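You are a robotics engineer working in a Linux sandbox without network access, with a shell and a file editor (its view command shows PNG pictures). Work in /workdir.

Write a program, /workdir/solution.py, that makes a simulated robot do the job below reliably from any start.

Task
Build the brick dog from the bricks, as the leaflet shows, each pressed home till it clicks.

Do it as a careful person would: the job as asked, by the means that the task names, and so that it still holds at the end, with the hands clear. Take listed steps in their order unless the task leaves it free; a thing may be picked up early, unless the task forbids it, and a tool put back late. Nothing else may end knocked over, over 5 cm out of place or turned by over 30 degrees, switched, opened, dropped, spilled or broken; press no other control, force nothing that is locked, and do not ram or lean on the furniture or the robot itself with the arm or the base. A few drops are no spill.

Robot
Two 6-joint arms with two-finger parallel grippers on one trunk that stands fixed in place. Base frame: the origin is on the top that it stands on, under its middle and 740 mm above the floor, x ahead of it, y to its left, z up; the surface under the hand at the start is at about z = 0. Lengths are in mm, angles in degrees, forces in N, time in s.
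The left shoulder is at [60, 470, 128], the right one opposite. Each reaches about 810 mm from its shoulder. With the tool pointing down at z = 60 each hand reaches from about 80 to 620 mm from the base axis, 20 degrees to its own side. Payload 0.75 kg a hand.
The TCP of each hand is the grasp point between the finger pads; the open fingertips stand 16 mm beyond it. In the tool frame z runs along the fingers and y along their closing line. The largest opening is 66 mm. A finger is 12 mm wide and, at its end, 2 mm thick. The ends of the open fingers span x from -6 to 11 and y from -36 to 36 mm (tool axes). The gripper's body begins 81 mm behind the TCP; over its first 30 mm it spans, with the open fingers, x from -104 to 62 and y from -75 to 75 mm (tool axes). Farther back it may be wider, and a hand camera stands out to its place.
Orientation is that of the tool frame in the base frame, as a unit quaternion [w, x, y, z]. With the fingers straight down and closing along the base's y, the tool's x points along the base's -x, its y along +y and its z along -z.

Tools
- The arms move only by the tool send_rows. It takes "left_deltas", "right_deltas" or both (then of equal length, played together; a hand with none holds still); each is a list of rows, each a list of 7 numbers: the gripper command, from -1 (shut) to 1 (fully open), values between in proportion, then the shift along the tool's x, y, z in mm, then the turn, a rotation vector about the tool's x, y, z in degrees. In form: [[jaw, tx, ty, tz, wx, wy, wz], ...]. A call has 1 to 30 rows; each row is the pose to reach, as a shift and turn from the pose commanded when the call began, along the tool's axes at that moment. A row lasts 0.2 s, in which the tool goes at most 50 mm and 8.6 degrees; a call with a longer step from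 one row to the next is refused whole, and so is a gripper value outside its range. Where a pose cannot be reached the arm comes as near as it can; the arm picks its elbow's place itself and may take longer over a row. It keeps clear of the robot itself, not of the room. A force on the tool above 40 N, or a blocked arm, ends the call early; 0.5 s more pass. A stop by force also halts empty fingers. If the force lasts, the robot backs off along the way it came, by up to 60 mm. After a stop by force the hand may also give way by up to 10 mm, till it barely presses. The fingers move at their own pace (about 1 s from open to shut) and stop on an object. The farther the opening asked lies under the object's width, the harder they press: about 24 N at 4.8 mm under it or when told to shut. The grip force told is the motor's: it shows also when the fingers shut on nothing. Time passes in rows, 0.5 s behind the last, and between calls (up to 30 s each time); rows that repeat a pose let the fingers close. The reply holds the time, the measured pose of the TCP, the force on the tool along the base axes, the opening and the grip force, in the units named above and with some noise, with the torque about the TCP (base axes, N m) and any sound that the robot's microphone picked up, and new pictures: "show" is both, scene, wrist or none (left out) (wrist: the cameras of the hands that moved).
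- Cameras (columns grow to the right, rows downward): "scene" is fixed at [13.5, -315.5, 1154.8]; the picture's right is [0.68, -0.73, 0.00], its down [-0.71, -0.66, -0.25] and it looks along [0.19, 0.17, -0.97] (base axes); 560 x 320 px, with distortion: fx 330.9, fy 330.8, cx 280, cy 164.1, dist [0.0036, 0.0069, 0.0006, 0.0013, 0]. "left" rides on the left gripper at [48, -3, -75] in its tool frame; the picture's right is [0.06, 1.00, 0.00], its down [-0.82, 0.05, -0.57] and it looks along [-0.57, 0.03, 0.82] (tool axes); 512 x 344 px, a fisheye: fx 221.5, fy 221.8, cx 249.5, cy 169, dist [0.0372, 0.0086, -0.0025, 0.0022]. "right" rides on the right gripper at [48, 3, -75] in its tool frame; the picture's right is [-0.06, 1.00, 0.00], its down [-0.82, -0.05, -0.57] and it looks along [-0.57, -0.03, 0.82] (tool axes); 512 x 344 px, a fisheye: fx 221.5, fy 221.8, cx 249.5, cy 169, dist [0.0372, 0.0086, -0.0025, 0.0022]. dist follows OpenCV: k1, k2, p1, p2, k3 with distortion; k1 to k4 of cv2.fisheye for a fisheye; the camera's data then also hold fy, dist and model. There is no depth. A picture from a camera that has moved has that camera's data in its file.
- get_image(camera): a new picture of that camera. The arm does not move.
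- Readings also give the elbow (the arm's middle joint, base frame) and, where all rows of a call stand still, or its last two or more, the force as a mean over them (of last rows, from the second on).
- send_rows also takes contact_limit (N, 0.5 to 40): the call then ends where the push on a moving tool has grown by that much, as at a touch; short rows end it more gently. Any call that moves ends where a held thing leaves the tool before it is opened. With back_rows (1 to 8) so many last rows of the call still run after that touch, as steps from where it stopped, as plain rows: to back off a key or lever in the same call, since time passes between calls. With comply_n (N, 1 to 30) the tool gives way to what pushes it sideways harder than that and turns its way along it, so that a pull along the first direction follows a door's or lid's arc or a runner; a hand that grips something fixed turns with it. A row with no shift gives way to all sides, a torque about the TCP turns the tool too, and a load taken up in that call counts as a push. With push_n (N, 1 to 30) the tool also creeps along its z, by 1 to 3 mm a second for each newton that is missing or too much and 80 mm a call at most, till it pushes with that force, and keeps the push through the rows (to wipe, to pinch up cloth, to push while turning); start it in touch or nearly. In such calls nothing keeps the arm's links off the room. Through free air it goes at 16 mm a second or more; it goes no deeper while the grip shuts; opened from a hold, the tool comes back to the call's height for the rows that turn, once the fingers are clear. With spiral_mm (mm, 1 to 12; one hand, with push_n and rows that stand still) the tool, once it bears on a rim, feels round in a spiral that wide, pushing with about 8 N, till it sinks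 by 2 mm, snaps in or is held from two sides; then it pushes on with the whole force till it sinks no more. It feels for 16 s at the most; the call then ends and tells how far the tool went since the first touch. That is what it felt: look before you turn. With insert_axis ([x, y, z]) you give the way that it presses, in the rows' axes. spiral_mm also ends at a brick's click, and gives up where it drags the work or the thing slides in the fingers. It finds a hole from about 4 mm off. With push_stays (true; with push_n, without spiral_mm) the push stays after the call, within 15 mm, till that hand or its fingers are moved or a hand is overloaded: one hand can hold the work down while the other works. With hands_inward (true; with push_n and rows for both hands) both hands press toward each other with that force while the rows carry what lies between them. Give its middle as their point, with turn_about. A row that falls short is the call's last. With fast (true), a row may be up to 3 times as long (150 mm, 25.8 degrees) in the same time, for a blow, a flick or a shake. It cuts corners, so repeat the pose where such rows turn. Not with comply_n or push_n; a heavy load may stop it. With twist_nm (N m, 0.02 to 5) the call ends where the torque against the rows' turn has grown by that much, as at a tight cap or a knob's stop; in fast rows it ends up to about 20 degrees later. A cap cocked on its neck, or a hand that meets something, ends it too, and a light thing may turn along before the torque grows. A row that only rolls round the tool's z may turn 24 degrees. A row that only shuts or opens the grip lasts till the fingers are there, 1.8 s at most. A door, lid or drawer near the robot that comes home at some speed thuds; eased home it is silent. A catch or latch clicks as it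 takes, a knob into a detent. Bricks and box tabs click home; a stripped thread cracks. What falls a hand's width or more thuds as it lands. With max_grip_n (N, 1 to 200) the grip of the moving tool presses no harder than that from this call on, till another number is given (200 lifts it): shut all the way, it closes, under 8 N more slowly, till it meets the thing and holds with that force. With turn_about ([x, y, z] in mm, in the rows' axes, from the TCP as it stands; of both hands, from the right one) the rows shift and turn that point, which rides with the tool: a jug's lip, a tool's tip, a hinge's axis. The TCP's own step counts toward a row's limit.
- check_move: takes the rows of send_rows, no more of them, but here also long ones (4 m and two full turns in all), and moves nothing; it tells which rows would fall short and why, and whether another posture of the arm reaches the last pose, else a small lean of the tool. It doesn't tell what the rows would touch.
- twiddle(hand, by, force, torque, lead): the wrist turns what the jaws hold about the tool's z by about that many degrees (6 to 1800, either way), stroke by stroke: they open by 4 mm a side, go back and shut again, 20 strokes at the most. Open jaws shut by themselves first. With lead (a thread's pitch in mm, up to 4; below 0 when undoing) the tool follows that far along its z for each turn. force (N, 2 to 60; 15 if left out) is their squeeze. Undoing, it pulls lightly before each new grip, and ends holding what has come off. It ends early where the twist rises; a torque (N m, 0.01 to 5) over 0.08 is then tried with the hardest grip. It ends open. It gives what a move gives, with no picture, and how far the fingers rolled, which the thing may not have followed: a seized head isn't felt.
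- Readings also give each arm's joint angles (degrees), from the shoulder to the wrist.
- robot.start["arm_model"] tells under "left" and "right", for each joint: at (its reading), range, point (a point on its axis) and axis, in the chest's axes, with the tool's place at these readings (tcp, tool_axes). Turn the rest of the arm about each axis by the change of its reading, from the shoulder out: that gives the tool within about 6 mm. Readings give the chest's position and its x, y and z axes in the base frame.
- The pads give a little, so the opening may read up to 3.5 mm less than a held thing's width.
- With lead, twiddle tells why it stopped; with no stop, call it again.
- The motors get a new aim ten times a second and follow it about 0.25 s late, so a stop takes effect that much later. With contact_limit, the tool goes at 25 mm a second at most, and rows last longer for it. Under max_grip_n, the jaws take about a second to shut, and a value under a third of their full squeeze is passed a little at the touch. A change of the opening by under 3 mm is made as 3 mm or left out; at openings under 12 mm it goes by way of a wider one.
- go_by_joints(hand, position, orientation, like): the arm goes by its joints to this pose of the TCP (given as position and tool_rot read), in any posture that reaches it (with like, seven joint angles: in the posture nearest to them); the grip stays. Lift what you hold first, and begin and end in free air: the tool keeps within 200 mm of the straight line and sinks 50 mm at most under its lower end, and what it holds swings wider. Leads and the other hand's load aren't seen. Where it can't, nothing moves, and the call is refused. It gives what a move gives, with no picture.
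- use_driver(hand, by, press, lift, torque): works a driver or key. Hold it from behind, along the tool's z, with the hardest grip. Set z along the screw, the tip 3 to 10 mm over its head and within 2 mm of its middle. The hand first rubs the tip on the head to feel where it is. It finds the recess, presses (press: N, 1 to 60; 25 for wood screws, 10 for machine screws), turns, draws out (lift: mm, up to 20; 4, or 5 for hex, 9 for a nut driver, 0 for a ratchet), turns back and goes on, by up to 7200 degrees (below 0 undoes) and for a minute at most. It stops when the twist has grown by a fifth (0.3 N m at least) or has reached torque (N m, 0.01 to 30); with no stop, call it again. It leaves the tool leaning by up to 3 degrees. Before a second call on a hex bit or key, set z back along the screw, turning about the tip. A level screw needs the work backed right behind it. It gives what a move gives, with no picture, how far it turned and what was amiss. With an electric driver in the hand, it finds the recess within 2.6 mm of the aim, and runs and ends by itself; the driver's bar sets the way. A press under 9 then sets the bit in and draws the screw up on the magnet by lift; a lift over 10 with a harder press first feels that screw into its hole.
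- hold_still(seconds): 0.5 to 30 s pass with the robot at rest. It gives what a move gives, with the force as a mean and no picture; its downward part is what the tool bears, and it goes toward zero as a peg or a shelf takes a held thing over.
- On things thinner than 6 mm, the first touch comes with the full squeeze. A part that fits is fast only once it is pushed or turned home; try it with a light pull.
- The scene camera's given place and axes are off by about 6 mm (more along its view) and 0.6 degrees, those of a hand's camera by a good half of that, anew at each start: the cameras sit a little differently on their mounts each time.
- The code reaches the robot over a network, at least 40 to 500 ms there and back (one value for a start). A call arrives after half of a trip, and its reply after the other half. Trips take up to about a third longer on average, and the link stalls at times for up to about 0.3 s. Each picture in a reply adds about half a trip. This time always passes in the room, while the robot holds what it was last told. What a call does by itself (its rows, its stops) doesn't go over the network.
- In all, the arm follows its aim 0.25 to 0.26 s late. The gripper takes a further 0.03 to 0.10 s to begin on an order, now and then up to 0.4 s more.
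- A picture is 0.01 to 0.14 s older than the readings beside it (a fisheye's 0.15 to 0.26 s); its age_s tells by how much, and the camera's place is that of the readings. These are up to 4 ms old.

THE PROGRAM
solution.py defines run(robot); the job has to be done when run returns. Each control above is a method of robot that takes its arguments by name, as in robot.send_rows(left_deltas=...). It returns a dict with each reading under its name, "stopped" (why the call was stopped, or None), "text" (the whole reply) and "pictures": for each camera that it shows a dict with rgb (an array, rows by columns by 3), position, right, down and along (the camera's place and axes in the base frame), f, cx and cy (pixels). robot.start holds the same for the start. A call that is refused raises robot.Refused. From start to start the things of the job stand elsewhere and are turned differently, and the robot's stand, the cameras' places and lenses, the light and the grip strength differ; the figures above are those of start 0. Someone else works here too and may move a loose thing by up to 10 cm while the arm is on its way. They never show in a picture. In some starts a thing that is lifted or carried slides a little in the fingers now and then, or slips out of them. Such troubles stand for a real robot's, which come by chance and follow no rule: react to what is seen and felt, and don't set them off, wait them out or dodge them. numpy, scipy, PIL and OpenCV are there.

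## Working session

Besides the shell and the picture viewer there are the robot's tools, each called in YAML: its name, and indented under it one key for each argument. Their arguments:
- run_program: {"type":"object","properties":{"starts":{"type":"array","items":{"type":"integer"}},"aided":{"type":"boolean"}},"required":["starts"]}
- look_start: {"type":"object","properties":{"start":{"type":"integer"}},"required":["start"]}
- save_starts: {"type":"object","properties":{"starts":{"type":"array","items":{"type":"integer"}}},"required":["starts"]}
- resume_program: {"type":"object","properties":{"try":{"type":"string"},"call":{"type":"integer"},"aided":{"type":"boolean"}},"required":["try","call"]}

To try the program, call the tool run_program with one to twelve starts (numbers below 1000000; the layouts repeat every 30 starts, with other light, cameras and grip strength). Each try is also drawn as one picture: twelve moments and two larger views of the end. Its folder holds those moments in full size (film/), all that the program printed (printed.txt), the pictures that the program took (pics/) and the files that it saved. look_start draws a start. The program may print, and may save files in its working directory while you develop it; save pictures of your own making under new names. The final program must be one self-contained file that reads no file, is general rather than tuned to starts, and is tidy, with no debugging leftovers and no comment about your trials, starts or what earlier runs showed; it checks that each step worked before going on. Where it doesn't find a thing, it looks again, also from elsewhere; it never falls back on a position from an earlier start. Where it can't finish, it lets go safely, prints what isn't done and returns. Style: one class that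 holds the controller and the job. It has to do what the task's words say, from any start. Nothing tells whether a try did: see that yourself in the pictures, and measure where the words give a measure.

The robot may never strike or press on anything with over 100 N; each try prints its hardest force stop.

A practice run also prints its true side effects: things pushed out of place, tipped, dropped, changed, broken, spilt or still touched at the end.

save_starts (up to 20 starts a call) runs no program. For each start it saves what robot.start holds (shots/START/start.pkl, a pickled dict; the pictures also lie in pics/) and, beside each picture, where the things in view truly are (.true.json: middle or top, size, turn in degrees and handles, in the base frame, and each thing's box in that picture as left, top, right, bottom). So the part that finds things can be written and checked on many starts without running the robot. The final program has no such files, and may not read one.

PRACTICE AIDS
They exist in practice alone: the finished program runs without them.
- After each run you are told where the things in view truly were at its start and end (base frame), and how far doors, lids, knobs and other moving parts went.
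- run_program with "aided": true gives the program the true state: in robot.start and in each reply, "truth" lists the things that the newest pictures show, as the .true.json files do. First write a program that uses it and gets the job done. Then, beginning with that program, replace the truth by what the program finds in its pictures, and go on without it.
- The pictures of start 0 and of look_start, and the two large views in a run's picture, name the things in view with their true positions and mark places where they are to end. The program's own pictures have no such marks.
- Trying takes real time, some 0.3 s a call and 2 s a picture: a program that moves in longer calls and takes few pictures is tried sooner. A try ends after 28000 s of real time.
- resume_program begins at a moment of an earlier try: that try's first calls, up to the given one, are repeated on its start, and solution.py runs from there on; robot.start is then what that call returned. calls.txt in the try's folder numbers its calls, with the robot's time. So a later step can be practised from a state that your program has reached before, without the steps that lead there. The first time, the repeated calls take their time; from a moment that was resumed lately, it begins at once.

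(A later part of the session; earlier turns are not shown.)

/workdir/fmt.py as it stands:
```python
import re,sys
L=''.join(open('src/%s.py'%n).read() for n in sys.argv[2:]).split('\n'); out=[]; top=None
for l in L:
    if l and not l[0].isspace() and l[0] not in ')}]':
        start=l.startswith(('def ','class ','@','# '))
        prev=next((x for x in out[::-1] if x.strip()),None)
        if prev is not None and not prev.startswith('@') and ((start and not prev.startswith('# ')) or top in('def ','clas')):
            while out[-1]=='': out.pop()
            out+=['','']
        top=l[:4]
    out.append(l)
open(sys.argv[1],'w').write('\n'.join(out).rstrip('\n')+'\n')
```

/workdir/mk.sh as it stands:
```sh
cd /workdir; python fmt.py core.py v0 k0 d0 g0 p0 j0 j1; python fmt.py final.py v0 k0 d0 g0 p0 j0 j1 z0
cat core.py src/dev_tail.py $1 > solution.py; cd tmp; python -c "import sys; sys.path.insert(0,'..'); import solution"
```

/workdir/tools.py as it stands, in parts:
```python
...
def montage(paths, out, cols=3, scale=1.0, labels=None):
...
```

```bash
cd /workdir && cat src/v0.py
```

```text
"""Builds the brick dog of the leaflet on its base plate, with the hand cameras as the only guide. Units: mm, degrees, N."""
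import re
from functools import lru_cache
from itertools import product
from types import SimpleNamespace as Record

import cv2
import numpy as np
from scipy.ndimage import gaussian_filter
from scipy.spatial import ConvexHull
from scipy.spatial.transform import Rotation

PITCH, BRICK, PLATE, GAP = 16.0, 19.2, 6.4, 0.1
STUD_HEIGHT, STUD_RADIUS, STUD_BORE, SLOPE_LIP, WALL = 4.3, 4.7, 2.9, 6.7, 2.6
KINDS = {  # colour, studs along and across, height, form
    'base': ('green', 12, 6, PLATE, 'box'),
    'red round': ('red', 2, 2, BRICK, 'round'),
    'white 2x4': ('white', 4, 2, BRICK, 'box'),
    'white 2x8': ('white', 8, 2, BRICK, 'box'),
    'white 1x2': ('white', 1, 2, BRICK, 'box'),
    'orange 2x2': ('orange', 2, 2, BRICK, 'box'),
    'orange 2x3': ('orange', 3, 2, BRICK, 'box'),
    'orange 2x4': ('orange', 4, 2, BRICK, 'box'),
    'orange slope': ('orange', 2, 2, BRICK, 'slope'),
    'black 2x3': ('black', 3, 2, BRICK, 'box'),
    'black round': ('black', 2, 2, PLATE, 'round'),
    'black slope': ('black', 2, 2, BRICK, 'slope'),
    'blue plate': ('blue', 3, 2, PLATE, 'box'),
}

COLOURS = {  # linear RGB, as a multiple of the table's wood
    'wood': (1.0, 1.0, 1.0), 'green': (0.04, 0.58, 0.22), 'white': (1.3, 1.9, 3.3), 'orange': (1.3, 0.42, 0.035),
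    'red': (0.66, 0.045, 0.035), 'blue': (0.02, 0.15, 1.38), 'black': (0.04, 0.052, 0.085),
}
GLARE = (0.53, 1.0, 2.3)
CHANNEL = {name: i for i, name in enumerate(COLOURS)}
TABLE_LOW, TABLE_STEP, TABLE_SIZE = np.array([-3.6, -3.6, -5.0]), np.array([0.05, 0.05, 0.25]), np.array([144, 144, 28])

def pose(position=(0, 0, 0), rotation=None):
    T = np.eye(4)
    T[:3, 3] = position
    if rotation is not None:
        T[:3, :3] = rotation
    return T

def turn(x=0.0, y=0.0, z=0.0):
    return Rotation.from_rotvec([x, y, z], degrees=True).as_matrix()

def flat(x, y, z, yaw):
    return pose((x, y, z), turn(z=yaw))

def inverse(T):
    return pose(-T[:3, :3].T @ T[:3, 3], T[:3, :3].T)

def apply(T, points):
    return points @ T[:3, :3].T + T[:3, 3]

def from_twist(v):
    return pose(v[:3], turn(*v[3:]))

def to_twist(T):
    return np.r_[T[:3, 3], Rotation.from_matrix(T[:3, :3]).as_rotvec(degrees=True)]

def unit(v):
    return v / np.maximum(np.linalg.norm(v, axis=-1, keepdims=True), 1e-9)

def project(view, p):
    x, y, z = p[..., 0], p[..., 1], p[..., 2]
    k = view.dist
    if view.fisheye:
        r = np.hypot(x, y) + 1e-9
        a = np.arctan2(r, z)
        a2 = a * a
        s = a * (1 + a2 * (k[0] + a2 * (k[1] + a2 * (k[2] + a2 * k[3])))) / r
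        u, v = x * s, y * s
    else:
        z = np.maximum(z, 1.0)
        x, y = x / z, y / z
        r2 = np.minimum(x * x + y * y, 4.0)
        s = 1 + r2 * (k[0] + r2 * (k[1] + r2 * k[4]))
        u = x * s + 2 * k[2] * x * y + k[3] * (r2 + 2 * x * x)
        v = y * s + k[2] * (r2 + 2 * y * y) + 2 * k[3] * x * y
    return np.stack([view.K[0, 0] * u + view.K[0, 2], view.K[1, 1] * v + view.K[1, 2]], -1)

def rays(view, uv):
    undistort = cv2.fisheye.undistortPoints if view.fisheye else cv2.undistortPoints
    n = undistort(np.asarray(uv, float).reshape(-1, 1, 2), view.K, view.dist).reshape(-1, 2)
    return unit(np.c_[n, np.ones(len(n))])

def colour_cell(relative):
    logs = np.log(relative)
    key = np.stack([logs[..., 0] - logs[..., 1], logs[..., 2] - logs[..., 1], logs.mean(-1)], -1)
    cell = np.clip(((key - TABLE_LOW) / TABLE_STEP).astype(int), 0, TABLE_SIZE - 1)
    return np.ravel_multi_index(tuple(np.moveaxis(cell, -1, 0)), TABLE_SIZE)

@lru_cache(None)
def colour_table():
    rng, count, layers = np.random.default_rng(0), 200000, []
    for name, albedo in COLOURS.items():
        wood = name == 'wood'
        light = np.where(rng.random(count) < (0.8 if wood else 0.5), rng.normal(0, 0.3, count), rng.normal(-0.8, 0.55, count))
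        shade = np.exp(light[:, None] + np.minimum(light, 0.3)[:, None] * np.array([-0.1, 0, 0.16]))
        if name == 'black':  # its sides mirror the table
            shade *= np.exp(np.maximum(rng.uniform(-1.2, 1.2, (count, 1)), 0) * [0.45, 0, -0.8])
        gloss = np.exp(np.minimum(rng.normal(-4.5, 1.2 if wood else 2.1, count) + light, -1.7 if wood else 0.5))
        value = shade * albedo + gloss[:, None] * GLARE
        value *= np.exp(rng.normal(0, 0.05, (count, 1)) * [-0.5, 0, 1] + rng.normal(0, 0.02, (count, 3)))
        value = np.maximum(value + rng.normal(0, 0.003, (count, 3)) * [0.5, 1, 2.5], 0) + np.array([0.001, 0.002, 0.005])
        cells = np.bincount(colour_cell(value), minlength=TABLE_SIZE.prod()).reshape(TABLE_SIZE).astype(np.float32)
        layers.append((gaussian_filter(cells, 0.7) + 0.02 * gaussian_filter(cells, (3, 3, 1.5)) + 1e-5) * (3 if wood else 1))
    table = np.stack(layers, -1).reshape(-1, len(COLOURS))
    return table / table.sum(1, keepdims=True)

def colour_maps(view):
    linear = (cv2.GaussianBlur(view.rgb.astype(np.float32), (0, 0), 0.6) / 255 + 0.02) ** 2.2
    x, y = np.meshgrid(np.arange(0, 520, 8.0), np.arange(-640, 400, 8.0))
    uv = project(view, apply(inverse(view.camera), np.c_[x.ravel(), y.ravel(), np.zeros(x.size)]))
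    uv = np.vstack([uv, np.mgrid[130:390:8, 10:150:8].reshape(2, -1).T]) if view.fisheye else uv
    pixels = sample(linear, uv[sample(view.usable, uv, cv2.INTER_NEAREST) > 0])
    pixels = pixels[pixels[:, 1] > 0.03]
    chroma = np.log(pixels[:, ::2] / pixels[:, 1:2])
    centre = np.log([1.9, 0.4])
    for radius in (0.35, 0.2, 0.15):
        near = np.linalg.norm(chroma - centre, axis=1) < radius
        if near.sum() < 10:
            break
        centre = np.median(chroma[near], 0)
    level = np.median(pixels[near, 1]) if near.any() else 0.18
    wood = level * np.exp([centre[0], 0, centre[1]])
    chances = colour_table()[colour_cell(linear / wood)]
    return [np.ascontiguousarray(chances[..., k]) for k in range(len(COLOURS))]

def make_view(picture, camera=None):
    axes = np.array([picture['right'], picture['down'], picture['along']], float).T
    view = Record(rgb=np.ascontiguousarray(picture['rgb'][..., :3]), fisheye=picture.get('model') == 'fisheye',
                  dist=np.array(picture.get('dist', np.zeros(5)), float),
                  K=np.array([[picture['f'], 0, picture['cx']], [0, picture.get('fy', picture['f']), picture['cy']], [0, 0, 1.0]]),
                  camera=pose(picture['position'], Rotation.from_matrix(axes).as_matrix()) if camera is None else camera)
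    tone = cv2.GaussianBlur(np.sqrt(view.rgb.astype(np.float32) + 8) * 20, (0, 0), 0.6)
    view.gx = cv2.Scharr(tone, cv2.CV_32F, 1, 0) / 32
    view.gy = cv2.Scharr(tone, cv2.CV_32F, 0, 1) / 32
    h, w = view.rgb.shape[:2]
    view.usable = np.zeros((h, w), np.uint8)
    view.usable[2:-2, 2:-2] = 1
    if view.fisheye:
        v, u = np.mgrid[:h, :w]
        view.usable[np.hypot(u - picture['cx'], v - picture['cy']) > 255] = 0
    view.colour = colour_maps(view)
    return view

def sample(image, uv, mode=cv2.INTER_LINEAR):
    if uv.size == 0:
        return np.zeros(uv.shape[:-1] + image.shape[2:], image.dtype)
    grid = uv.reshape(-1, uv.shape[-2], 2).astype(np.float32)
    out = cv2.remap(image, grid, None, mode, borderMode=cv2.BORDER_CONSTANT)
    return out.reshape(uv.shape[:-1] + image.shape[2:])

def ring(radius, z, count):
    a = (np.arange(count) + 0.5) * 2 * np.pi / count
    out = np.c_[np.cos(a), np.sin(a), np.zeros(count)]
    return out * radius + [0, 0, z], np.c_[-out[:, 1], out[:, 0], out[:, 2]], out

def line(a, b, spacing=1.6):
    a, b = np.array(a, float), np.array(b, float)
    length = np.linalg.norm(b - a)
    count = max(1, int((length - 2) / spacing))
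    s = (length / 2 + (np.arange(count) - (count - 1) / 2) * spacing) / length
    return a + s[:, None] * (b - a), np.tile((b - a) / length, (count, 1))

def joined(curves):
    """Points and tangents of several curves as one."""
    return tuple(np.vstack(column) for column in zip(*curves))

@lru_cache(None)
def shape(kind):
    """A piece's faces and edges; the origin is in the middle of its underside, and a slope falls toward x."""
    colour, nx, ny, height, form = KINDS[kind]
    a, b = nx * PITCH / 2 - GAP, ny * PITCH / 2 - GAP
    studs = np.array([[(i - (nx - 1) / 2) * PITCH, (j - (ny - 1) / 2) * PITCH, height]
                      for i in range(1 if form == 'slope' else nx) for j in range(ny)])
    planes = [[0, 0, 1, height], [0, 0, -1, 0]]
    if form == 'round':
        edges = [ring(a, z, 60)[:2] for z in (0, height)]
        planes += [[*n, a] for n in ring(a, 0, 24)[2]]
        corners = np.vstack([ring(a, z, 24)[0] for z in (0, height)])
        hollow = [ring(a - WALL, 0, 50)[:2]]
    else:
        side = [(-a, 0), (a, 0), (a, height), (-a, height)]
        planes += [[1, 0, 0, a], [-1, 0, 0, a], [0, 1, 0, b], [0, -1, 0, b]]
        if form == 'slope':
            side[2:3] = [(a, SLOPE_LIP), (0, height)]
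            n = unit(np.array([height - SLOPE_LIP, 0, a]))
            planes.append([*n, n[2] * height])
        edges = [line((x, -b, z), (x, b, z)) for x, z in side]
        edges += [line((p[0], y, p[1]), (q[0], y, q[1])) for y in (-b, b) for p, q in zip(side, side[1:] + side[:1])]
        corners = np.array([(x, y, z) for x, z in side for y in (-b, b)])
        inner = np.array([(1, 1, 0), (-1, 1, 0), (-1, -1, 0), (1, -1, 0)]) * [a - WALL, b - WALL, 0]
        hollow = [line(p, q) for p, q in zip(inner, np.roll(inner, 1, 0))]
    rings = [ring(STUD_RADIUS, STUD_HEIGHT, 12), ring(STUD_BORE, STUD_HEIGHT, 10), ring(STUD_RADIUS, 0, 12)]
    knobs = [(p + stud, t) for stud in studs for p, t, _ in rings]
    return Record(kind=kind, colour=colour, form=form, height=height, half=np.array([a, b]), studs=studs, corners=corners,
                  planes=np.array(planes, float), edges=joined(edges), knobs=joined(knobs), hollow=joined(hollow))

def behind_solid(planes, points, eye, margin=0.15):
    at_point = points @ planes[:, :3].T - planes[:, 3] + margin
    at_eye = planes[:, :3] @ eye - planes[:, 3] + margin
    slope = at_eye - at_point
    s = -at_point / np.where(np.abs(slope) < 1e-9, 1e-9, slope)
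    enter = np.where(slope < 0, s, 0).max(1)
    leave = np.where(slope >= 0, s, 1).min(1)
    return np.maximum(enter, 0) < np.minimum(leave, 1)

def behind_studs(studs, points, eye):
    ray = eye - points
    rise = np.maximum(ray[:, 2], 1e-6)
    low = np.maximum((studs[0, 2] - points[:, 2]) / rise, 0)
    high = (studs[0, 2] + STUD_HEIGHT - 0.1 - points[:, 2]) / rise
    hidden = np.zeros(len(points), bool)
    i = np.flatnonzero(high > low)
    to_stud = studs[None, :, :2] - points[i, None, :2]
    d = ray[i, None, :2]
    s = np.clip((to_stud * d).sum(2) / ((d * d).sum(2) + 1e-9), low[i, None], high[i, None])
    hidden[i] = (((to_stud - s[..., None] * d) ** 2).sum(2) < (STUD_RADIUS - 0.1) ** 2).any(1)
    return hidden

def visible_edges(view, T, parts, covers=(), details=True):
    """parts, covers: (shape, pose in the model's frame); T: model to camera."""
    eye = inverse(T)[:3, 3]
    curves = []
    for s, place in parts:
        e = apply(inverse(place), eye)
        own = [s.edges] + [s.knobs if e[2] > 0 else s.hollow] * details
        for sign in (-1, 1) if s.form == 'round' else ():
            angle = np.arctan2(e[1], e[0]) + sign * np.arccos(min(1, s.half[0] / (np.hypot(*e[:2]) + 1e-9)))
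            x, y = s.half[0] * np.cos(angle), s.half[0] * np.sin(angle)
            own.append(line((x, y, 0), (x, y, s.height)))
        curves += [(apply(place, p), t @ place[:3, :3].T) for p, t in own]
    points, tangents = joined(curves)
    keep = np.flatnonzero(sample(view.usable, project(view, apply(T, points)), cv2.INTER_NEAREST) > 0)
    for s, place in list(parts)[::-1] + list(covers):
        back = inverse(place)
        p, e = apply(back, points[keep]), apply(back, eye)
        hidden = behind_solid(s.planes, p, e)
        if len(s.studs):
            hidden |= behind_studs(s.studs, p, e)
        keep = keep[~hidden]
    return Record(points=points[keep], tangents=tangents[keep])

def linearise(view, T, edges):
    p = apply(T, edges.points)
    uv = project(view, p)
    J = np.stack([(project(view, p + 0.01 * T[:3, k]) - uv) / 0.01 for k in range(3)], -1)
    t = unit(np.einsum('nij,nj->ni', J, edges.tangents))
    normal = np.c_[-t[:, 1], t[:, 0]]
    row = np.einsum('ni,nij->nj', normal, J)
    return uv, normal, np.c_[row, np.cross(edges.points, row) * np.pi / 180]

def edge_strength(view, uv, normal):
    gx, gy = sample(view.gx, uv), sample(view.gy, uv)
    across = ((gx * normal[..., :1] + gy * normal[..., 1:]) ** 2).sum(-1)
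    total = (gx * gx + gy * gy).sum(-1) + 1e-6
    return np.sqrt(across) * across / total

def nearest_edges(view, uv, normal, reach):
    s = np.arange(-reach - 1, reach + 1.01, 0.5)
    g = edge_strength(view, uv[:, None] + s[:, None] * normal[:, None], normal[:, None])
    mid = g[:, 1:-1]
    peak = (mid >= g[:, :-2]) & (mid > g[:, 2:])
    merit = peak * mid / (mid + 8) * np.exp(-0.5 * (s[1:-1] / (0.7 * reach)) ** 2)
    i, k = np.arange(len(uv)), merit.argmax(1)
    a, b, c = g[i, k], g[i, k + 1], g[i, k + 2]
    offset = s[k + 1] + 0.5 * np.clip((a - c) / (2 * np.minimum(a - 2 * b + c, -1e-6)), -0.5, 0.5)
    return offset, (merit[i, k] > 0) * b * b / (b * b + 25)

def fit_edges(view, T, parts, covers, spread, reaches=(4, 4, 3, 3, 2, 2, 1.5, 1.5, 1.5)):
    """Fits the model to the picture's edges. 'free' and H give the fit without the prior, for the filter."""
    start, stiffness = T, np.diag(1 / np.array(spread, float) ** 2)
    edges = visible_edges(view, T, parts, covers)
    if len(edges.points) < 20:
        return Record(T=T, match=0.0, count=0, uv=np.zeros((0, 2)))
    for reach in reaches:
        uv, normal, A = linearise(view, T, edges)
        offset, trust = nearest_edges(view, uv, normal, reach)
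        step, H = solve_step(A, offset, trust, stiffness, to_twist(inverse(start) @ T), reach)
        T = T @ from_twist(step)
    merit = trust * np.exp(-0.5 * ((offset - A @ step) / 0.5) ** 2)
    H = H - stiffness + np.eye(6) / 15 ** 2
    free = T @ from_twist(np.linalg.solve(H, stiffness @ to_twist(inverse(start) @ T)))
    return Record(T=T, free=free, H=H, match=float(merit.mean()), count=len(merit), uv=uv)

def first_colour(parts, eye, directions):
    nearest, colour = np.full(len(directions), np.inf), np.zeros(len(directions), int)
    for s, place in parts:
        back = inverse(place)
        at_eye = s.planes[:, :3] @ apply(back, eye) - s.planes[:, 3]
        slope = directions @ back[:3, :3].T @ s.planes[:, :3].T
        reach = -at_eye / np.where(np.abs(slope) < 1e-9, 1e-9, slope)
        enter, leave = np.where(slope < 0, reach, 0).max(1), np.where(slope >= 0, reach, np.inf).min(1)
        hit = (enter < leave) & (enter < nearest)
        nearest[hit], colour[hit] = enter[hit], CHANNEL.get(s.colour, -1)
    return colour

def colour_borders(view, T, parts, covers=()):
    edges = visible_edges(view, T, parts, covers, details=False)
    eye = inverse(T)[:3, 3]
    side = unit(np.cross(edges.points - eye, edges.tangents)) * 0.8
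    plus, minus = (first_colour(list(parts) + list(covers), eye, edges.points + s - eye) for s in (side, -side))
    keep = (plus != minus) & (plus >= 0) & (minus >= 0)
    return Record(points=edges.points[keep], tangents=edges.tangents[keep], plus=plus[keep], minus=minus[keep])

def nearest_borders(view, uv, normal, borders, reach):
    width = 6
    s = np.arange(-reach - width, reach + width + 1.0)
    path = uv[:, None] + s[:, None] * normal[:, None]
    rows = np.arange(len(uv))
    chances = np.stack([sample(c, path) for c in view.colour]) * sample(view.usable, path, cv2.INTER_NEAREST)
    ahead, behind = chances[borders.plus, rows], chances[borders.minus, rows]
    total = np.cumsum(np.c_[np.zeros(len(uv)), ahead - behind], 1)
    k = np.arange(width, len(s) - width + 1)
    merit = np.minimum(total[:, k + width] - total[:, k], total[:, k - width] - total[:, k]) / width
    place = s[k] - 0.5
    best = (merit * np.exp(-0.5 * (place / (1.2 * reach)) ** 2)).argmax(1)
    return place[best], np.clip(merit[rows, best], 0, 1)

def solve_step(A, offset, trust, stiffness, drift, reach):
    step = np.zeros(6)
    for scale in (reach, reach / 2, reach / 3):
        w = trust / (1 + ((offset - A @ step) / scale) ** 2) ** 2
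        H = A.T @ (A * w[:, None]) + stiffness
        step = np.linalg.solve(H, A.T @ (w * offset) - stiffness @ drift)
    return step, H

def fit_borders(view, T, parts, covers=(), spread=(10, 10, 5, 2, 2, 5), reaches=(30, 20, 12, 8, 5, 5)):
    start, stiffness = T, np.diag(1 / np.array(spread, float) ** 2)
    for index, reach in enumerate(reaches):
        if index % 2 == 0:
            borders = colour_borders(view, T, parts, covers)
        if len(borders.points) < 8:
            return Record(T=T, match=0.0)
        uv, normal, A = linearise(view, T, borders)
        offset, trust = nearest_borders(view, uv, normal, borders, reach)
        step, _ = solve_step(A, offset, trust / reach, stiffness, to_twist(inverse(start) @ T), reach)
        T = T @ from_twist(step)
    return Record(T=T, match=float(np.mean(trust * np.exp(-0.5 * ((offset - A @ step) / 2) ** 2))))

TIP_FRONT, TIP_BACK, TIP_OUTER = (8.0, -0.07, 16.0), (-1.8, -0.07, 16.0), (8.0, 1.6, 16.0)
ROOT_BACK, ROOT_OUTER = (-27.7, 7.1, -55.0), (18.0, 24.3, -35.0)
FINGER_HULLS = (
    [(8.6, 0.1, 16.6), (-2.6, 0.1, 16.6), (8.6, 2.3, 16.6), (-2.6, 2.3, 16.6), (-29, 6.5, -55), (23, 3, -48), (21, 31, -48), (-29, 40, -55)],
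    [(x, y, z) for x, z in ((17, -27), (31, -34), (40, -60), (-30, -60)) for y in (4, 90)],
)

@lru_cache(None)
def finger_shapes():
    shapes = []
    for corners in FINGER_HULLS:
        for side in (-1, 1):
            faces = np.unique(ConvexHull(np.array(corners, float) * [1, side, 1]).equations.round(5), axis=0)
            shapes.append((Record(planes=faces * [1, 1, 1, -1], studs=(), colour='finger'), side))
    return shapes

def finger_covers(tool, width):
    return [(s, tool @ pose((0, side * width / 2, 0))) for s, side in finger_shapes()]

def fit_fingers(view, T, width):
    lines = [line(TIP_FRONT, TIP_BACK, 0.4)]
    for tip, root in ((TIP_BACK, ROOT_BACK), (TIP_OUTER, ROOT_OUTER)):
        lines.append(line(tip, np.add(tip, 0.8 * np.subtract(root, tip))))
    points, tangents = joined(lines)
    points = points + [0, width / 2, 0]
    edges = Record(points=np.vstack([points, points * [1, -1, 1]]), tangents=np.vstack([tangents, tangents * [1, -1, 1]]))
    stiffness, fits = np.diag(1 / np.array([8, 8, 8, 0.3, 0.3, 0.3]) ** 2), []
    for shift in [(x, y, z) for x in (-5, 0, 5) for y in (-3, 3) for z in (-7, 0, 7)]:
        guess = T @ pose(shift)
        for reach in (10, 10, 8, 6, 4, 3, 2, 2, 1.5):
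            uv, normal, A = linearise(view, guess, edges)
            offset, trust = nearest_edges(view, uv, normal, reach)
            step, _ = solve_step(A, offset, trust, stiffness, to_twist(inverse(T) @ guess), reach)
            guess = guess @ from_twist(step)
        fits.append(Record(T=guess, match=float(np.mean(trust * np.exp(-0.5 * ((offset - A @ step) / 0.5) ** 2)))))
    return max(fits, key=lambda f: f.match)
```

```bash
cd /workdir && cat src/dev_tail.py lv.py snap.py dd.py fr.py tr.py ed.py; ls runs
```

```text
import pickle, time, traceback, base64, zlib
np.set_printoptions(suppress=True, precision=2, linewidth=160)
def brief(r):
    return [l[:230] for l in r['text'].split('\n') if not l.startswith(('left_','right_','chest','t:','truth','right joints','left joints','stops so far'))]
OUT=open('dev.txt','w'); RESUME=None
class Counting:
    def __init__(self,robot): self.r=robot; self.n=0; self.asks=0; self.start=robot.start; self.Refused=robot.Refused
    def __getattr__(self,name):
        def f(**k):
            self.n+=1; self.asks+=name=='check_move'
            return getattr(self.r,name)(**k)
        return f
class Dev(BrickDog):
    def __init__(self, robot):
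        self.log=[]; self.t=0; self.forces=[]; self.snaps={}; robot=Counting(robot); self.robot=robot
        if RESUME:
            robot.n,d=pickle.loads(zlib.decompress(base64.b64decode(RESUME))); self.__dict__.update(d); self.pictures={}; self.reply={}
        else: super().__init__(robot)
    @property
    def calls(self): return self.robot.n
    def say(self,*a): print('[%d %.0f]'%(self.calls,self.t),*a,file=OUT,flush=True)
    def read(self, reply):
        super().read(reply); self.t=reply['t']; self.reply=reply
        b=brief(reply)
        if self.calls>0 and (b and (b!=['heard: click'] or not any(f.name=='press' for f in traceback.extract_stack()[-7:])) or reply['stopped']): self.say('  reply',b,*([(a.hand,self.tool(a)[:3,3],self.tool(a)[:3,2],self.tool(a)[:3,0]) for a in self.arms if not a.parked] if reply['stopped'] else ()))
    def listen(self,reply):
        if 'left_position' not in reply and 'heard' in reply.get('text',''): self.say('  SIDE reply',reply['text'][-200:])
        return super().listen(reply)
    def advance(self,step):
        self.snaps[self.calls]=zlib.compress(pickle.dumps((self.calls,{k:v for k,v in self.__dict__.items() if k not in('robot','log','snaps','pictures','reply')})))
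        super().advance(step)
    def build(self):
        if not RESUME: return super().build()
        first=min(self.joints,len(self.dog.parts)-1)
        for step in self.steps[first:]:
            if step.number>first: self.joints,self.pops=step.number,0
            self.persist(lambda: self.advance(step), lambda: self.is_done(step), 'the ' + step.kind)
    def is_done(self,step):
        r=super().is_done(step)
        if r: self.say('DONE',step.number,step.kind,'pushes',step.pushes,'pops',self.pops,'asks',self.robot.asks)
        return r
    def look(self, arm):
        if arm.hand not in self.pictures:
            self.pictures[arm.hand]=self.listen(self.robot.get_image(camera=arm.hand))['pictures'][arm.hand]
        p=dict(self.pictures[arm.hand]); v=super().look(arm)
        p['rgb']=cv2.imencode('.png',p['rgb'])[1]
        self.log.append(dict(picture=p,camera=v.camera.copy(),hand=arm.hand,q=arm.q.copy(),tool=self.tool(arm),mount=arm.mount,width=arm.width,t=self.t,call=self.calls,fits=[],
                             held=arm.held and arm.held.kind,grip=getattr(arm,'grip',None),who=[f.name for f in traceback.extract_stack()[-5:-1]],foot=self.foot(),
                             fallen=self.fallen and self.fallen.kind,dog=self.dog and (self.place_of(self.dog),len(self.dog.parts)),truth=self.reply.get('truth')))
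        return v
    def measure(self, arm, view, thing, T, slack=None):
        f=super().measure(arm, view, thing, T, slack)
        self.log[-1]['fits'].append((thing.kind,f.match,f.count,f.T,f.uv.astype(np.float32))); return f
    def update(self, arm, view, thing, fit):
        before=self.state[thing.slots].copy(); ok=super().update(arm, view, thing, fit)
        self.log[-1]['camera']=view.camera.copy()
        if not ok: self.say('  rejected',thing.kind,round(fit.match,2),fit.count,to_twist(inverse(self.place_of(thing))@view.camera@fit.T))
        elif thing is self.dog and np.abs(before-self.state[thing.slots]).max()>5: self.say('  dog moved',before,self.state[thing.slots])
        return ok
    def report(self,trouble): self.say('SETBACK',trouble)
    def check_grip(self,arm,view):
        g=arm.grip; f=super().check_grip(arm,view); d=to_twist(arm.grip@inverse(g)); d[:3]=arm.grip[:3,3]-g[:3,3]
        self.log[-1]['fits'].append(('held',f.match,f.count,f.T,f.uv.astype(np.float32)))
        if np.abs(d).max()>1.2 or f.match<.45: self.say('  grip %.2f %d'%(f.match,f.count),d)
        return f
    def take_stock(self,arm,site,looseness=1.0):
        l=super().take_stock(arm,site,looseness)
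        if not self.dog_seen: self.say('  UNSEEN dog',[(f[0],round(f[1],2),f[2]) for f in self.log[-1]['fits']])
        if l.above<9: self.say('  lying aside %.2f above %.2f'%(l.aside,l.above),to_twist(l.gap),'F',arm.push,'n',getattr(self,'tries',0),'m %.2f %.2f'%(self.log[-1]['fits'][0][1],self.log[-1]['fits'][-1][1]))
        return l
    def press(self,arm,*a):
        self.forces=[]; z=self.tool(arm)[2,3]; c=self.joints; r=super().press(arm,*a)
        self.say('  press',' '.join('%.0f/%.1f%s'%(f,z-h,s) for f,h,s in self.forces)); return r
    def play(self,arm,path,show=False):
        r=super().play(arm,path,show); self.forces=self.forces[-40:]+[(arm.push,float(self.tool(arm)[2,3]),''.join(re.findall('heard:(.*)',self.reply['text'])))]; return r
    def touch_down(self,arm,target,beside):
        c=self.calls; super().touch_down(arm,target,beside); self.tries=self.calls-c-1
    def plan_pick(self,things,step=None):
        p=super().plan_pick(things,step); T=self.pose_of(p.thing)@p.way.tool
        self.say('plan',p.thing.kind,self.state[p.thing.slots],p.arm.hand,'cost %.1f/%.1f'%(p.cost,p.way.cost),p.way.key,'ASKEW %s'%self.pose_of(p.thing)[2] if p.thing.askew else ''); return p
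    def put_down(self,arm,step):
        r=best_release(arm.held.kind,arm.grip,arm.held.width); self.say('put down',arm.held.kind,'' if r.lie is UPRIGHT else ('FLIP',r.lie[2],round(r.cost,1)))
        super().put_down(arm,step); self.say('  at',self.tool(arm)[:3,3])
    def look_at(self,centre,heights,twist=0,arms=None): self.say('look at',centre[:2],round(heights[0])); return super().look_at(centre,heights,twist,arms)
    def survey(self):
        super().survey(); self.say('SURVEYED known',sum(t.known for t in self.loose),'unknown',sum(not t.known for t in self.loose),'foot',np.round(self.foot() or 0))
    def standing(self,arm,step):
        l=super().standing(arm,step); self.say('TOP PRESS',step.number,'standing',l and to_twist(l.gap)); return l
    def spot_fallen(self,view,near,radius):
        g=super().spot_fallen(view,near,radius)
        if g: self.log[-1]['fits'].append(('FALLEN',g.fit.match,g.fit.count,g.fit.T,g.fit.uv.astype(np.float32)))
        self.say('  fallen?',g and (g.middle,g.place[2],round(g.fit.match,2),round(g.score,1))); return g
    def is_gone(self,view,thing):
        g=super().is_gone(view,thing)
        if g and thing.known: self.say('  gone',thing.kind,self.state[thing.slots],thing.noticed)
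        return g
    def settle(self,arm,target,tolerance,tries=4):
        c=self.calls; r=super().settle(arm,target,tolerance,tries)
        if not r: self.say('  settle',r,self.calls-c,pose_gap(target,self.tool(arm)),self.reply[arm.hand+'_wrist_force'],self.reply[arm.hand+'_torque'],arm.lead)
        return r
    def inventory(self):
        return [(t.kind,t.known,self.state[t.slots].round(1).tolist(),round(t.detail,2),{k:round(v,2) for k,v in t.votes.items()}) for t in self.loose]
    def save(self):
        pickle.dump(dict(log=self.log,loose=self.inventory(),dog=self.dog and self.state[self.dog.slots]),open('log.pkl','wb'))
        pickle.dump(self.snaps,open('snaps.pkl','wb'))

def run(robot):
    J=Dev(robot); t0=time.process_time()
    try: J.work()
    except Exception: J.say(traceback.format_exc())
    finally: J.save()
    print('parts',J.dog and len(J.dog.parts)-1,'joints',J.joints,'sounds',J.sounds,'t',J.t,'cpu %.0f'%(time.process_time()-t0))
from dev import *
import sys,glob
exec(open('src/v0.py').read())
def getlog(run): return pickle.load(open(glob.glob(f'runs/{run}')[0]+'/log.pkl','rb'))
def pic(l):
    p=dict(l['picture']); p['rgb']=cv2.imdecode(p['rgb'],1); return p
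def frames(run,idx=None,out='tmp/a.png',box=None,S=1,cols=3,dots=True):
    L=getlog(run)['log']; ims=[];lab=[]
    for i in (idx if idx is not None else range(len(L))):
        l=L[i]; v=Record(rgb=pic(l)['rgb'])
        ims.append(overlay(v,[f[-1][::1 if S>1 else 3] for f in l['fits']] if dots else [],S,box)); lab.append('%d c%d %s'%(i%len(L),l['call'],l['who'][-1][:6]))
    montage(ims,out,cols,labels=lab)
if __name__=='__main__': frames(sys.argv[1],**eval('dict(%s)'%' '.join(sys.argv[2:])))
from lv import *
import core,sys,zlib,types
from core import *
class U(pickle.Unpickler):
    def find_class(self,m,n):
        return getattr(core,n) if hasattr(core,n) and not m.startswith(('numpy','scipy','builtins','types')) else super().find_class(m,n)
def snap(run,call):
    import io
    S=pickle.load(open('/workdir/runs/%s/snaps.pkl'%run,'rb')); c=max(k for k in S if k<=call)
    n,d=U(io.BytesIO(zlib.decompress(S[c]))).load(); J=BrickDog.__new__(BrickDog); J.__dict__.update(d); J.allowed=lambda *a:True; print('snap',c); return J
import sys,re
L=open('/workdir/runs/%s/dev.txt'%sys.argv[1]).read().split('\n'); a,b=int(sys.argv[2]),int(sys.argv[3]); last=None;n=0
for l in L:
    m=re.match(r'\[(\d+) ',l); c=int(m.group(1)) if m else c
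    if a<=c<=b and "None ['stops so far" not in l and (len(sys.argv)<5 or re.search(sys.argv[4],l)):
        k=re.sub(r'^\[.*?\] ','',l)
        if k==last: n+=1; continue
        if n: print('   x',n+1)
        last=k;n=0; print(re.sub(r' +',' ',l)[:150])
from lv import *
run=sys.argv[1]; calls=eval(sys.argv[2]); kw=eval('dict(%s)'%' '.join(sys.argv[3:]))
L=getlog(run)['log']; idx=[i for i,l in enumerate(L) if l['call'] in calls]
for i in idx: print(L[i]['call'],L[i]['who'][-2:],[(f[0],round(f[1],2),f[2]) for f in L[i]['fits']][:8])
frames(run,idx,**kw)
from lv import *
run=sys.argv[1]; a,b=int(sys.argv[2]),int(sys.argv[3]); pat=sys.argv[4]
import re
for l in getlog(run)['log']:
    if a<=l['call']<=b and l['truth']:
        T=l['truth']; T=T if isinstance(T,list) else sum((v if isinstance(v,list) else v['things'] for v in T.values()),[])
        if len(sys.argv)>5: print(T[0]); break
        print(l['call'],l['who'][-1],'; '.join('%s %s %s'%(NAMES.get(t['name'],t['name']),np.round(t['centre'],1),{k:v for k,v in t.items() if k in('yaw','tilt')}) for t in T if re.search(pat,NAMES.get(t['name'],t['name']))))
def sub(path, *pairs):
    s=open('/workdir/src/%s.py'%path).read()
    for a,b in pairs:
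        assert s.count(a)==1,(path,a,s.count(a))
        s=s.replace(a,b)
    open('/workdir/src/%s.py'%path,'w').write(s)
002_start1
004_start0
005_start0
006_start0
007_start0
007_start6
008_start0
008_start6
009_start0
010_start0
011_start0
012_start0
013_start0
014_start0
015_start0
016_start0
017_start0
017_start28
018_start0
019_start0
020_start0
020_start1
021_start0
022_start0
022_start1
022_start2
023_start0
024_start0
025_start0
025_start1
025_start3
025_start4
025_start5
025_start6
026_start11
026_start3
026_start5
026_start9
027_start10
027_start2
027_start7
027_start8
028_start7
029_start0
029_start17
029_start28
029_start4
029_start7
029_start8
030_start0
031_start1
031_start12
031_start16
031_start23
```

```bash
cd /workdir && sh mk.sh && cp final.py solution.py && wc solution.py && awk 'length>130' solution.py | wc -l && tail -5 solution.py
```

```text
  1980  12906 102544 solution.py
10
            print('Not finished: %s.' % defeat)


def run(robot):
    BrickDog(robot).work()
```

run_program:
  starts: [43,44]

```text
start 43: the program ran to its end; ended at 2911 s after 1087 calls; force stops 0; side effects: none; picture: runs/032_start43/film.png
truly, at the start (base frame, mm): green base plate middle [392.0, -146.0, 5.0], turned -71.0 degrees; white two-by-four brick middle [162.0, -291.0, 12.0], turned -51.0 degrees; white two-by-four brick middle [173.0, -155.0, 12.0], turned -2.0 degrees; red round brick middle [264.0, -271.0, 12.0], turned 35.0 degrees; orange two-by-two brick middle [391.0, -427.0, 12.0], turned -44.0 degrees; orange two-by-two brick middle [277.0, -395.0, 12.0], turned 90.0 degrees; white two-by-eight brick middle [346.0, 52.0, 12.0], turned -89.0 degrees; orange two-by-two brick middle [167.0, -571.0, 12.0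], turned 116.0 degrees; black two-by-three brick middle [246.0, -29.0, 12.0], turned 30.0 degrees; orange two-by-three brick middle [404.0, 14.0, 12.0], turned 114.0 degrees; orange two-by-two sloped brick middle [285.0, 231.0, 12.0], turned -162.0 degrees; blue two-by-three building plate middle [307.0, -475.0, 5.0], turned -174.0 degrees; white one-by-two brick middle [157.0, -2.0, 12.0], turned 75.0 degrees; white two-by-four brick middle [419.0, -329.0, 12.0], turned 145.0 degrees; orange two-by-four brick middle [241.0, 163.0, 12.0], turned 179.0 degrees; black round plate middle [374.0, -518.0, 5.0], turned 36.0 degrees
truly, at the end (base frame, mm): green base plate middle [420.0, -139.0, 5.0], turned -75.0 degrees; white two-by-four brick middle [412.0, -108.0, 18.0], turned -165.0 degrees; white two-by-four brick middle [413.0, -107.0, 102.0], turned 105.0 degrees; red round brick middle [400.0, -61.0, 18.0], turned 105.0 degrees; orange two-by-two brick middle [412.0, -108.0, 38.0], turned -76.0 degrees; orange two-by-two brick middle [436.0, -201.0, 37.0], turned 105.0 degrees; white two-by-eight brick middle [424.0, -154.0, 57.0], turned -76.0 degrees; orange two-by-two brick middle [419.0, -123.0, 140.0], turned 105.0 degrees; black two-by-three brick middle [426.0, -162.0, 76.0], turned 104.0 degrees; orange two-by-three brick middle [414.0, -115.0, 76.0], turned -76.0 degrees; orange two-by-two sloped brick middle [437.0, -201.0, 95.0], turned 105.0 degrees; blue two-by-three building plate middle [415.0, -115.0, 89.0], turned -76.0 degrees; white one-by-two brick middle [439.0, -208.0, 114.0], turned -165.0 degrees; white two-by-four brick middle [436.0, -201.0, 18.0], turned -165.0 degrees; orange two-by-four brick middle [418.0, -123.0, 121.0], turned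 15.0 degrees; black round plate middle [513.0, 24.0, 5.0], turned -2.0 degrees
Trying again: the black slope does not find its studs
Trying again: the black slope has come off again
Not finished: gave up on the black slope. Not on yet: orange 2x2, black slope, black slope.

start 44: the program ran to its end; ended at 1607 s after 746 calls; force stops 0; side effects: none; picture: runs/032_start44/film.png
truly, at the start (base frame, mm): green base plate middle [153.0, 15.0, 5.0], turned 92.0 degrees; white two-by-four brick middle [425.0, 101.0, 12.0], turned 116.0 degrees; white two-by-four brick middle [317.0, -322.0, 12.0], turned -69.0 degrees; red round brick middle [403.0, -277.0, 12.0], turned 140.0 degrees; orange two-by-two brick middle [509.0, -354.0, 12.0], turned 109.0 degrees; orange two-by-two brick middle [243.0, -113.0, 12.0], turned 137.0 degrees; white two-by-eight brick middle [391.0, -41.0, 12.0], turned 155.0 degrees; orange two-by-two brick middle [318.0, -169.0, 12.0], turned -82.0 degrees; black two-by-three brick middle [431.0, 214.0, 12.0], turned -170.0 degrees; orange two-by-three brick middle [232.0, 382.0, 12.0], turned -4.0 degrees; orange two-by-two sloped brick middle [87.0, 336.0, 12.0], turned 34.0 degrees; blue two-by-three building plate middle [191.0, -312.0, 5.0], turned 48.0 degrees; white one-by-two brick middle [283.0, 149.0, 12.0], turned 58.0 degrees; white two-by-four brick middle [269.0, 2.0, 12.0], turned -138.0 degrees; orange two-by-four brick middle [215.0, 183.0, 12.0], turned 81.0 degrees; black round plate middle [243.0, -192.0, 5.0], turned 164.0 degrees
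truly, at the end (base frame, mm): green base plate middle [132.0, 18.0, 5.0], turned 99.0 degrees; white two-by-four brick middle [127.0, 50.0, 101.0], turned 99.0 degrees; white two-by-four brick middle [127.0, 50.0, 18.0], turned -171.0 degrees; red round brick middle [119.0, 97.0, 18.0], turned -171.0 degrees; orange two-by-two brick middle [130.0, 34.0, 140.0], turned -171.0 degrees; orange two-by-two brick middle [142.0, -45.0, 37.0], turned -171.0 degrees; white two-by-eight brick middle [135.0, 2.0, 57.0], turned -81.0 degrees; orange two-by-two brick middle [143.0, -45.0, 76.0], turned 9.0 degrees; black two-by-three brick middle [136.0, -5.0, 76.0], turned -81.0 degrees; orange two-by-two sloped brick middle [143.0, -45.0, 95.0], turned 99.0 degrees; white one-by-two brick middle [144.0, -53.0, 114.0], turned 9.0 degrees; white two-by-four brick middle [142.0, -45.0, 18.0], turned -171.0 degrees; orange two-by-four brick middle [130.0, 34.0, 121.0], turned 9.0 degrees; black round plate middle [125.0, 66.0, 114.0], turned -171.0 degrees; black two-by-two sloped brick middle [98.0, 29.0, 140.0], turned -171.0 degrees; black two-by-two sloped brick middle [161.0, 39.0, 140.0], turned 9.0 degrees
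Trying again: the plate is not where it was
The dog is built, and every piece has been pressed home.
```

View /workdir/runs/032_start43/film.png

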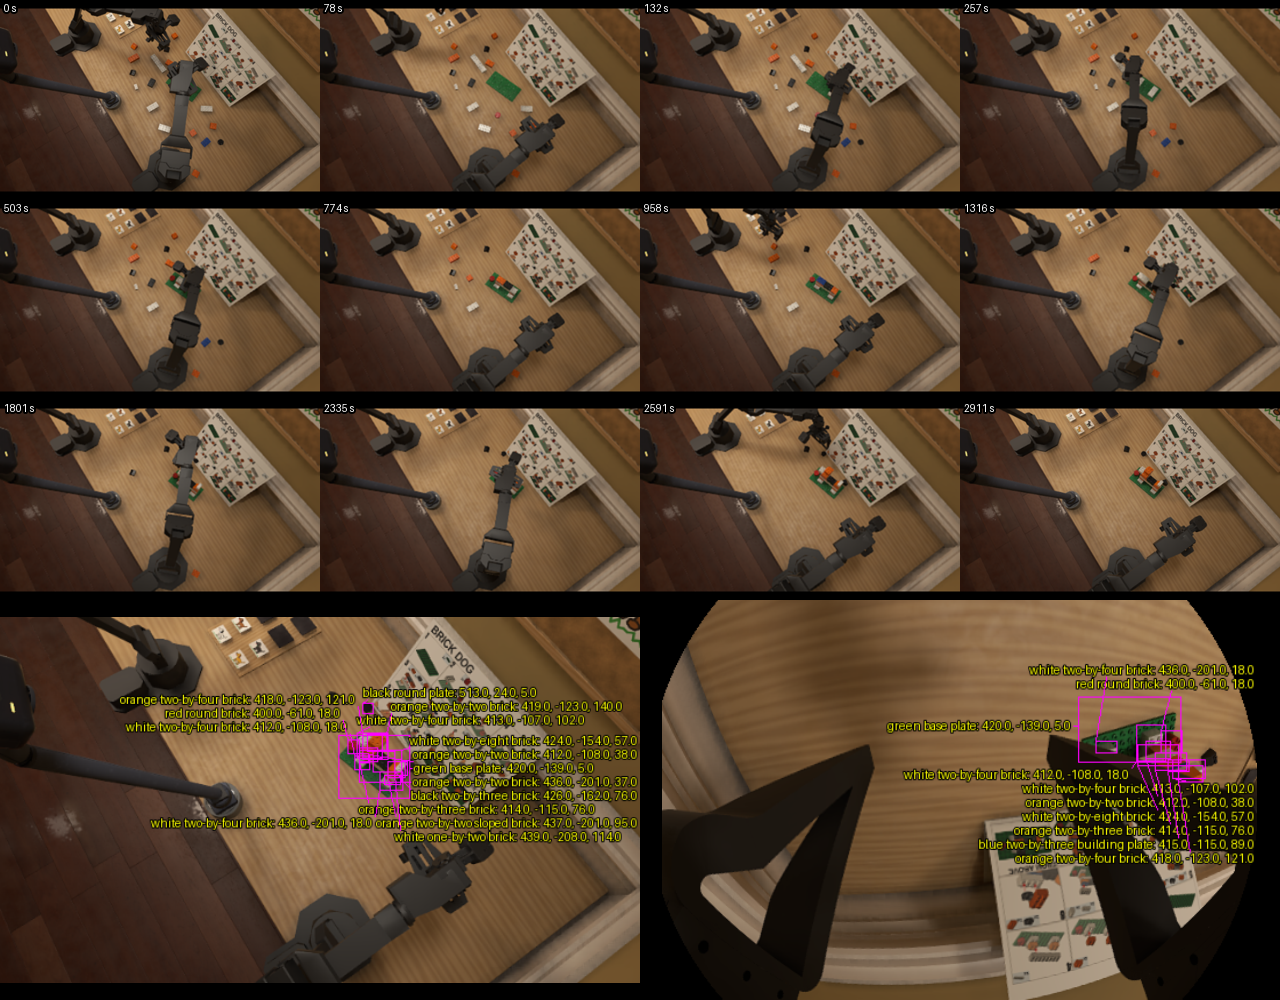

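```bash
cd /workdir/runs/032_start43 && ls; ls pics | wc -l; grep -n -i "heard\|click\|pop\|thud" calls.txt | tail -40 | cut -c1-200; head -5 calls.txt | cut -c1-250
```

```text
calls.txt
film
film.png
pics
printed.txt
solution.py
666
1 4.8 s send_rows
2 5.8 s go_by_joints
3 7.7 s send_rows
4 8.6 s go_by_joints
5 8.8 s get_image
```

```bash
cd /workdir/runs/032_start43 && ls pics | tail -12; ls pics | grep -c png; cat pics/$(ls pics | grep json | tail -1) | head -40 | tr -d '\n '; echo; awk 'NR%25==0' calls.txt | tr '\n' ';'
```

```text
972_right.json
972_right.png
980_right.json
980_right.png
981_right.json
981_right.png
990_right.json
990_right.png
991_right.json
991_right.png
992_right.json
992_right.png
333
{"position":[282.4,-223.8,167.2],"right":[-0.8196,0.573,-0.0017],"down":[0.376,0.5401,0.753],"along":[0.4324,0.6165,-0.658],"f":221.5,"cx":249.5,"cy":169.0,"fy":221.8,"dist":[0.0372,0.0086,-0.0025,0.0022],"model":"fisheye","age_s":0.188}
25 74.7 s send_rows;50 118.3 s send_rows;75 149.9 s send_rows;100 207.0 s send_rows;125 274.6 s send_rows;150 317.8 s send_rows;175 368.5 s send_rows;200 430.9 s send_rows;225 496.4 s send_rows;250 562.9 s send_rows;275 610.7 s send_rows;300 668.6 s send_rows;325 718.9 s check_move;350 724.6 s check_move;375 791.3 s send_rows;400 849.3 s send_rows;425 919.2 s send_rows;450 979.7 s send_rows;475 1055.5 s send_rows;500 1099.8 s send_rows;525 1159.9 s send_rows;550 1201.3 s send_rows;575 1280.0 s send_rows;600 1342.1 s send_rows;625 1416.3 s send_rows;650 1489.3 s send_rows;675 1565.3 s send_rows;700 1650.8 s send_rows;725 1718.8 s send_rows;750 1793.4 s send_rows;775 1851.5 s send_rows;800 1926.1 s send_rows;825 1998.1 s send_rows;850 2079.7 s send_rows;875 2145.7 s send_rows;900 2211.8 s send_rows;925 2292.5 s send_rows;950 2375.2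 s send_rows;975 2445.5 s send_rows;1000 2516.8 s send_rows;1025 2630.4 s send_rows;1050 2741.5 s send_rows;1075 2857.1 s send_rows;
```

```bash
cd /workdir && cat dev.py | head -60; cat > pf.py <<'E'
from dev import *
import sys,glob,os,re
run=sys.argv[1]; a,b=int(sys.argv[2]),int(sys.argv[3]); kw=eval('dict(%s)'%' '.join(sys.argv[4:]))
fs=sorted((int(re.match(r'\d+',os.path.basename(f)).group()),f) for f in glob.glob('runs/%s/pics/*.png'%run))
fs=[x for x in fs if a<=x[0]<=b][::kw.get('step',1)]
box=kw.get('box',(0,0,512,344)); S=kw.get('S',0.5)
ims=[cv2.resize(cv2.imread(f)[box[1]:box[3],box[0]:box[2],::-1],None,fx=S,fy=S,interpolation=cv2.INTER_AREA if S<1 else cv2.INTER_CUBIC) for _,f in fs]
print(len(ims)); montage(ims,'tmp/a.png',kw.get('cols',6),labels=[str(c) for c,_ in fs])
E
python pf.py 032_start43 640 1087 step=3 'box=(96,30,416,300)' S=0.6 cols=8
```

```text
import sys; sys.path.insert(0,'/workdir/src')
from tools import montage, load
import pickle, json, time, cv2, numpy as np
np.set_printoptions(suppress=True,precision=2,linewidth=160)
def overlay(view,uvs,S=3,box=None,cols=((0,255,255),(255,0,255),(255,255,0),(0,0,255))):
    im=(255*(view.rgb[...,::-1]/255.)**0.75).astype(np.uint8)
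    x0,y0,x1,y1=box or (0,0,im.shape[1],im.shape[0])
    x0=max(0,int(x0));y0=max(0,int(y0))
    im=cv2.resize(im[y0:int(y1),x0:int(x1)],None,fx=S,fy=S,interpolation=cv2.INTER_CUBIC)
    for uv,c in zip(uvs,cols*20):
        for u,v in uv: cv2.circle(im,(int(round(((u-x0+.5)*S-.5)*4)),int(round(((v-y0+.5)*S-.5)*4))),3,c,-1,cv2.LINE_AA,2)
    return im
PAL=np.array([(60,100,120),(0,200,0),(255,255,255),(0,140,255),(0,0,255),(255,80,0),(0,0,0)],np.float32)
def colim(v): return (np.stack(v.colour,-1)@PAL).astype(np.uint8)
from scipy.spatial.transform import Rotation
def qR(q): return Rotation.from_quat([*q[1:],q[0]]).as_matrix()
NAMES={'green base plate':'base','white two-by-four brick':'white 2x4','red round brick':'red round','orange two-by-two brick':'orange 2x2','white two-by-eight brick':'white 2x8','black two-by-three brick':'black 2x3','orange two-by-three brick':'orange 2x3','orange two-by-two sloped brick':'orange slope','blue two-by-three building plate':'blue plate','white one-by-two brick':'white 1x2','orange two-by-four brick':'orange 2x4','black round plate':'black round','black two-by-two sloped brick':'black slope'}
def truth(i):
    T={}
    for c in ['scene','left','right']:
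        for t in json.load(open(f'/workdir/shots/{i%30}/pics/000_{c}.true.json'))['things']: T[(t['name'],tuple(t['centre']))]=t
    return [(NAMES[t['name']],t['centre'],t['yaw']) for t in T.values()]Traceback (most recent call last):
  File "/workdir/pf.py", line 3, in <module>
    run=sys.argv[1]; a,b=int(sys.argv[2]),int(sys.argv[3]); kw=eval('dict(%s)'%' '.join(sys.argv[4:]))
                                                               ~~~~^^^^^^^^^^^^^^^^^^^^^^^^^^^^^^^^^^^
  File "<string>", line 1
    dict(step=3 box=(96,30,416,300) S=0.6 cols=8)
              ^^^^^
SyntaxError: invalid syntax. Perhaps you forgot a comma?
```

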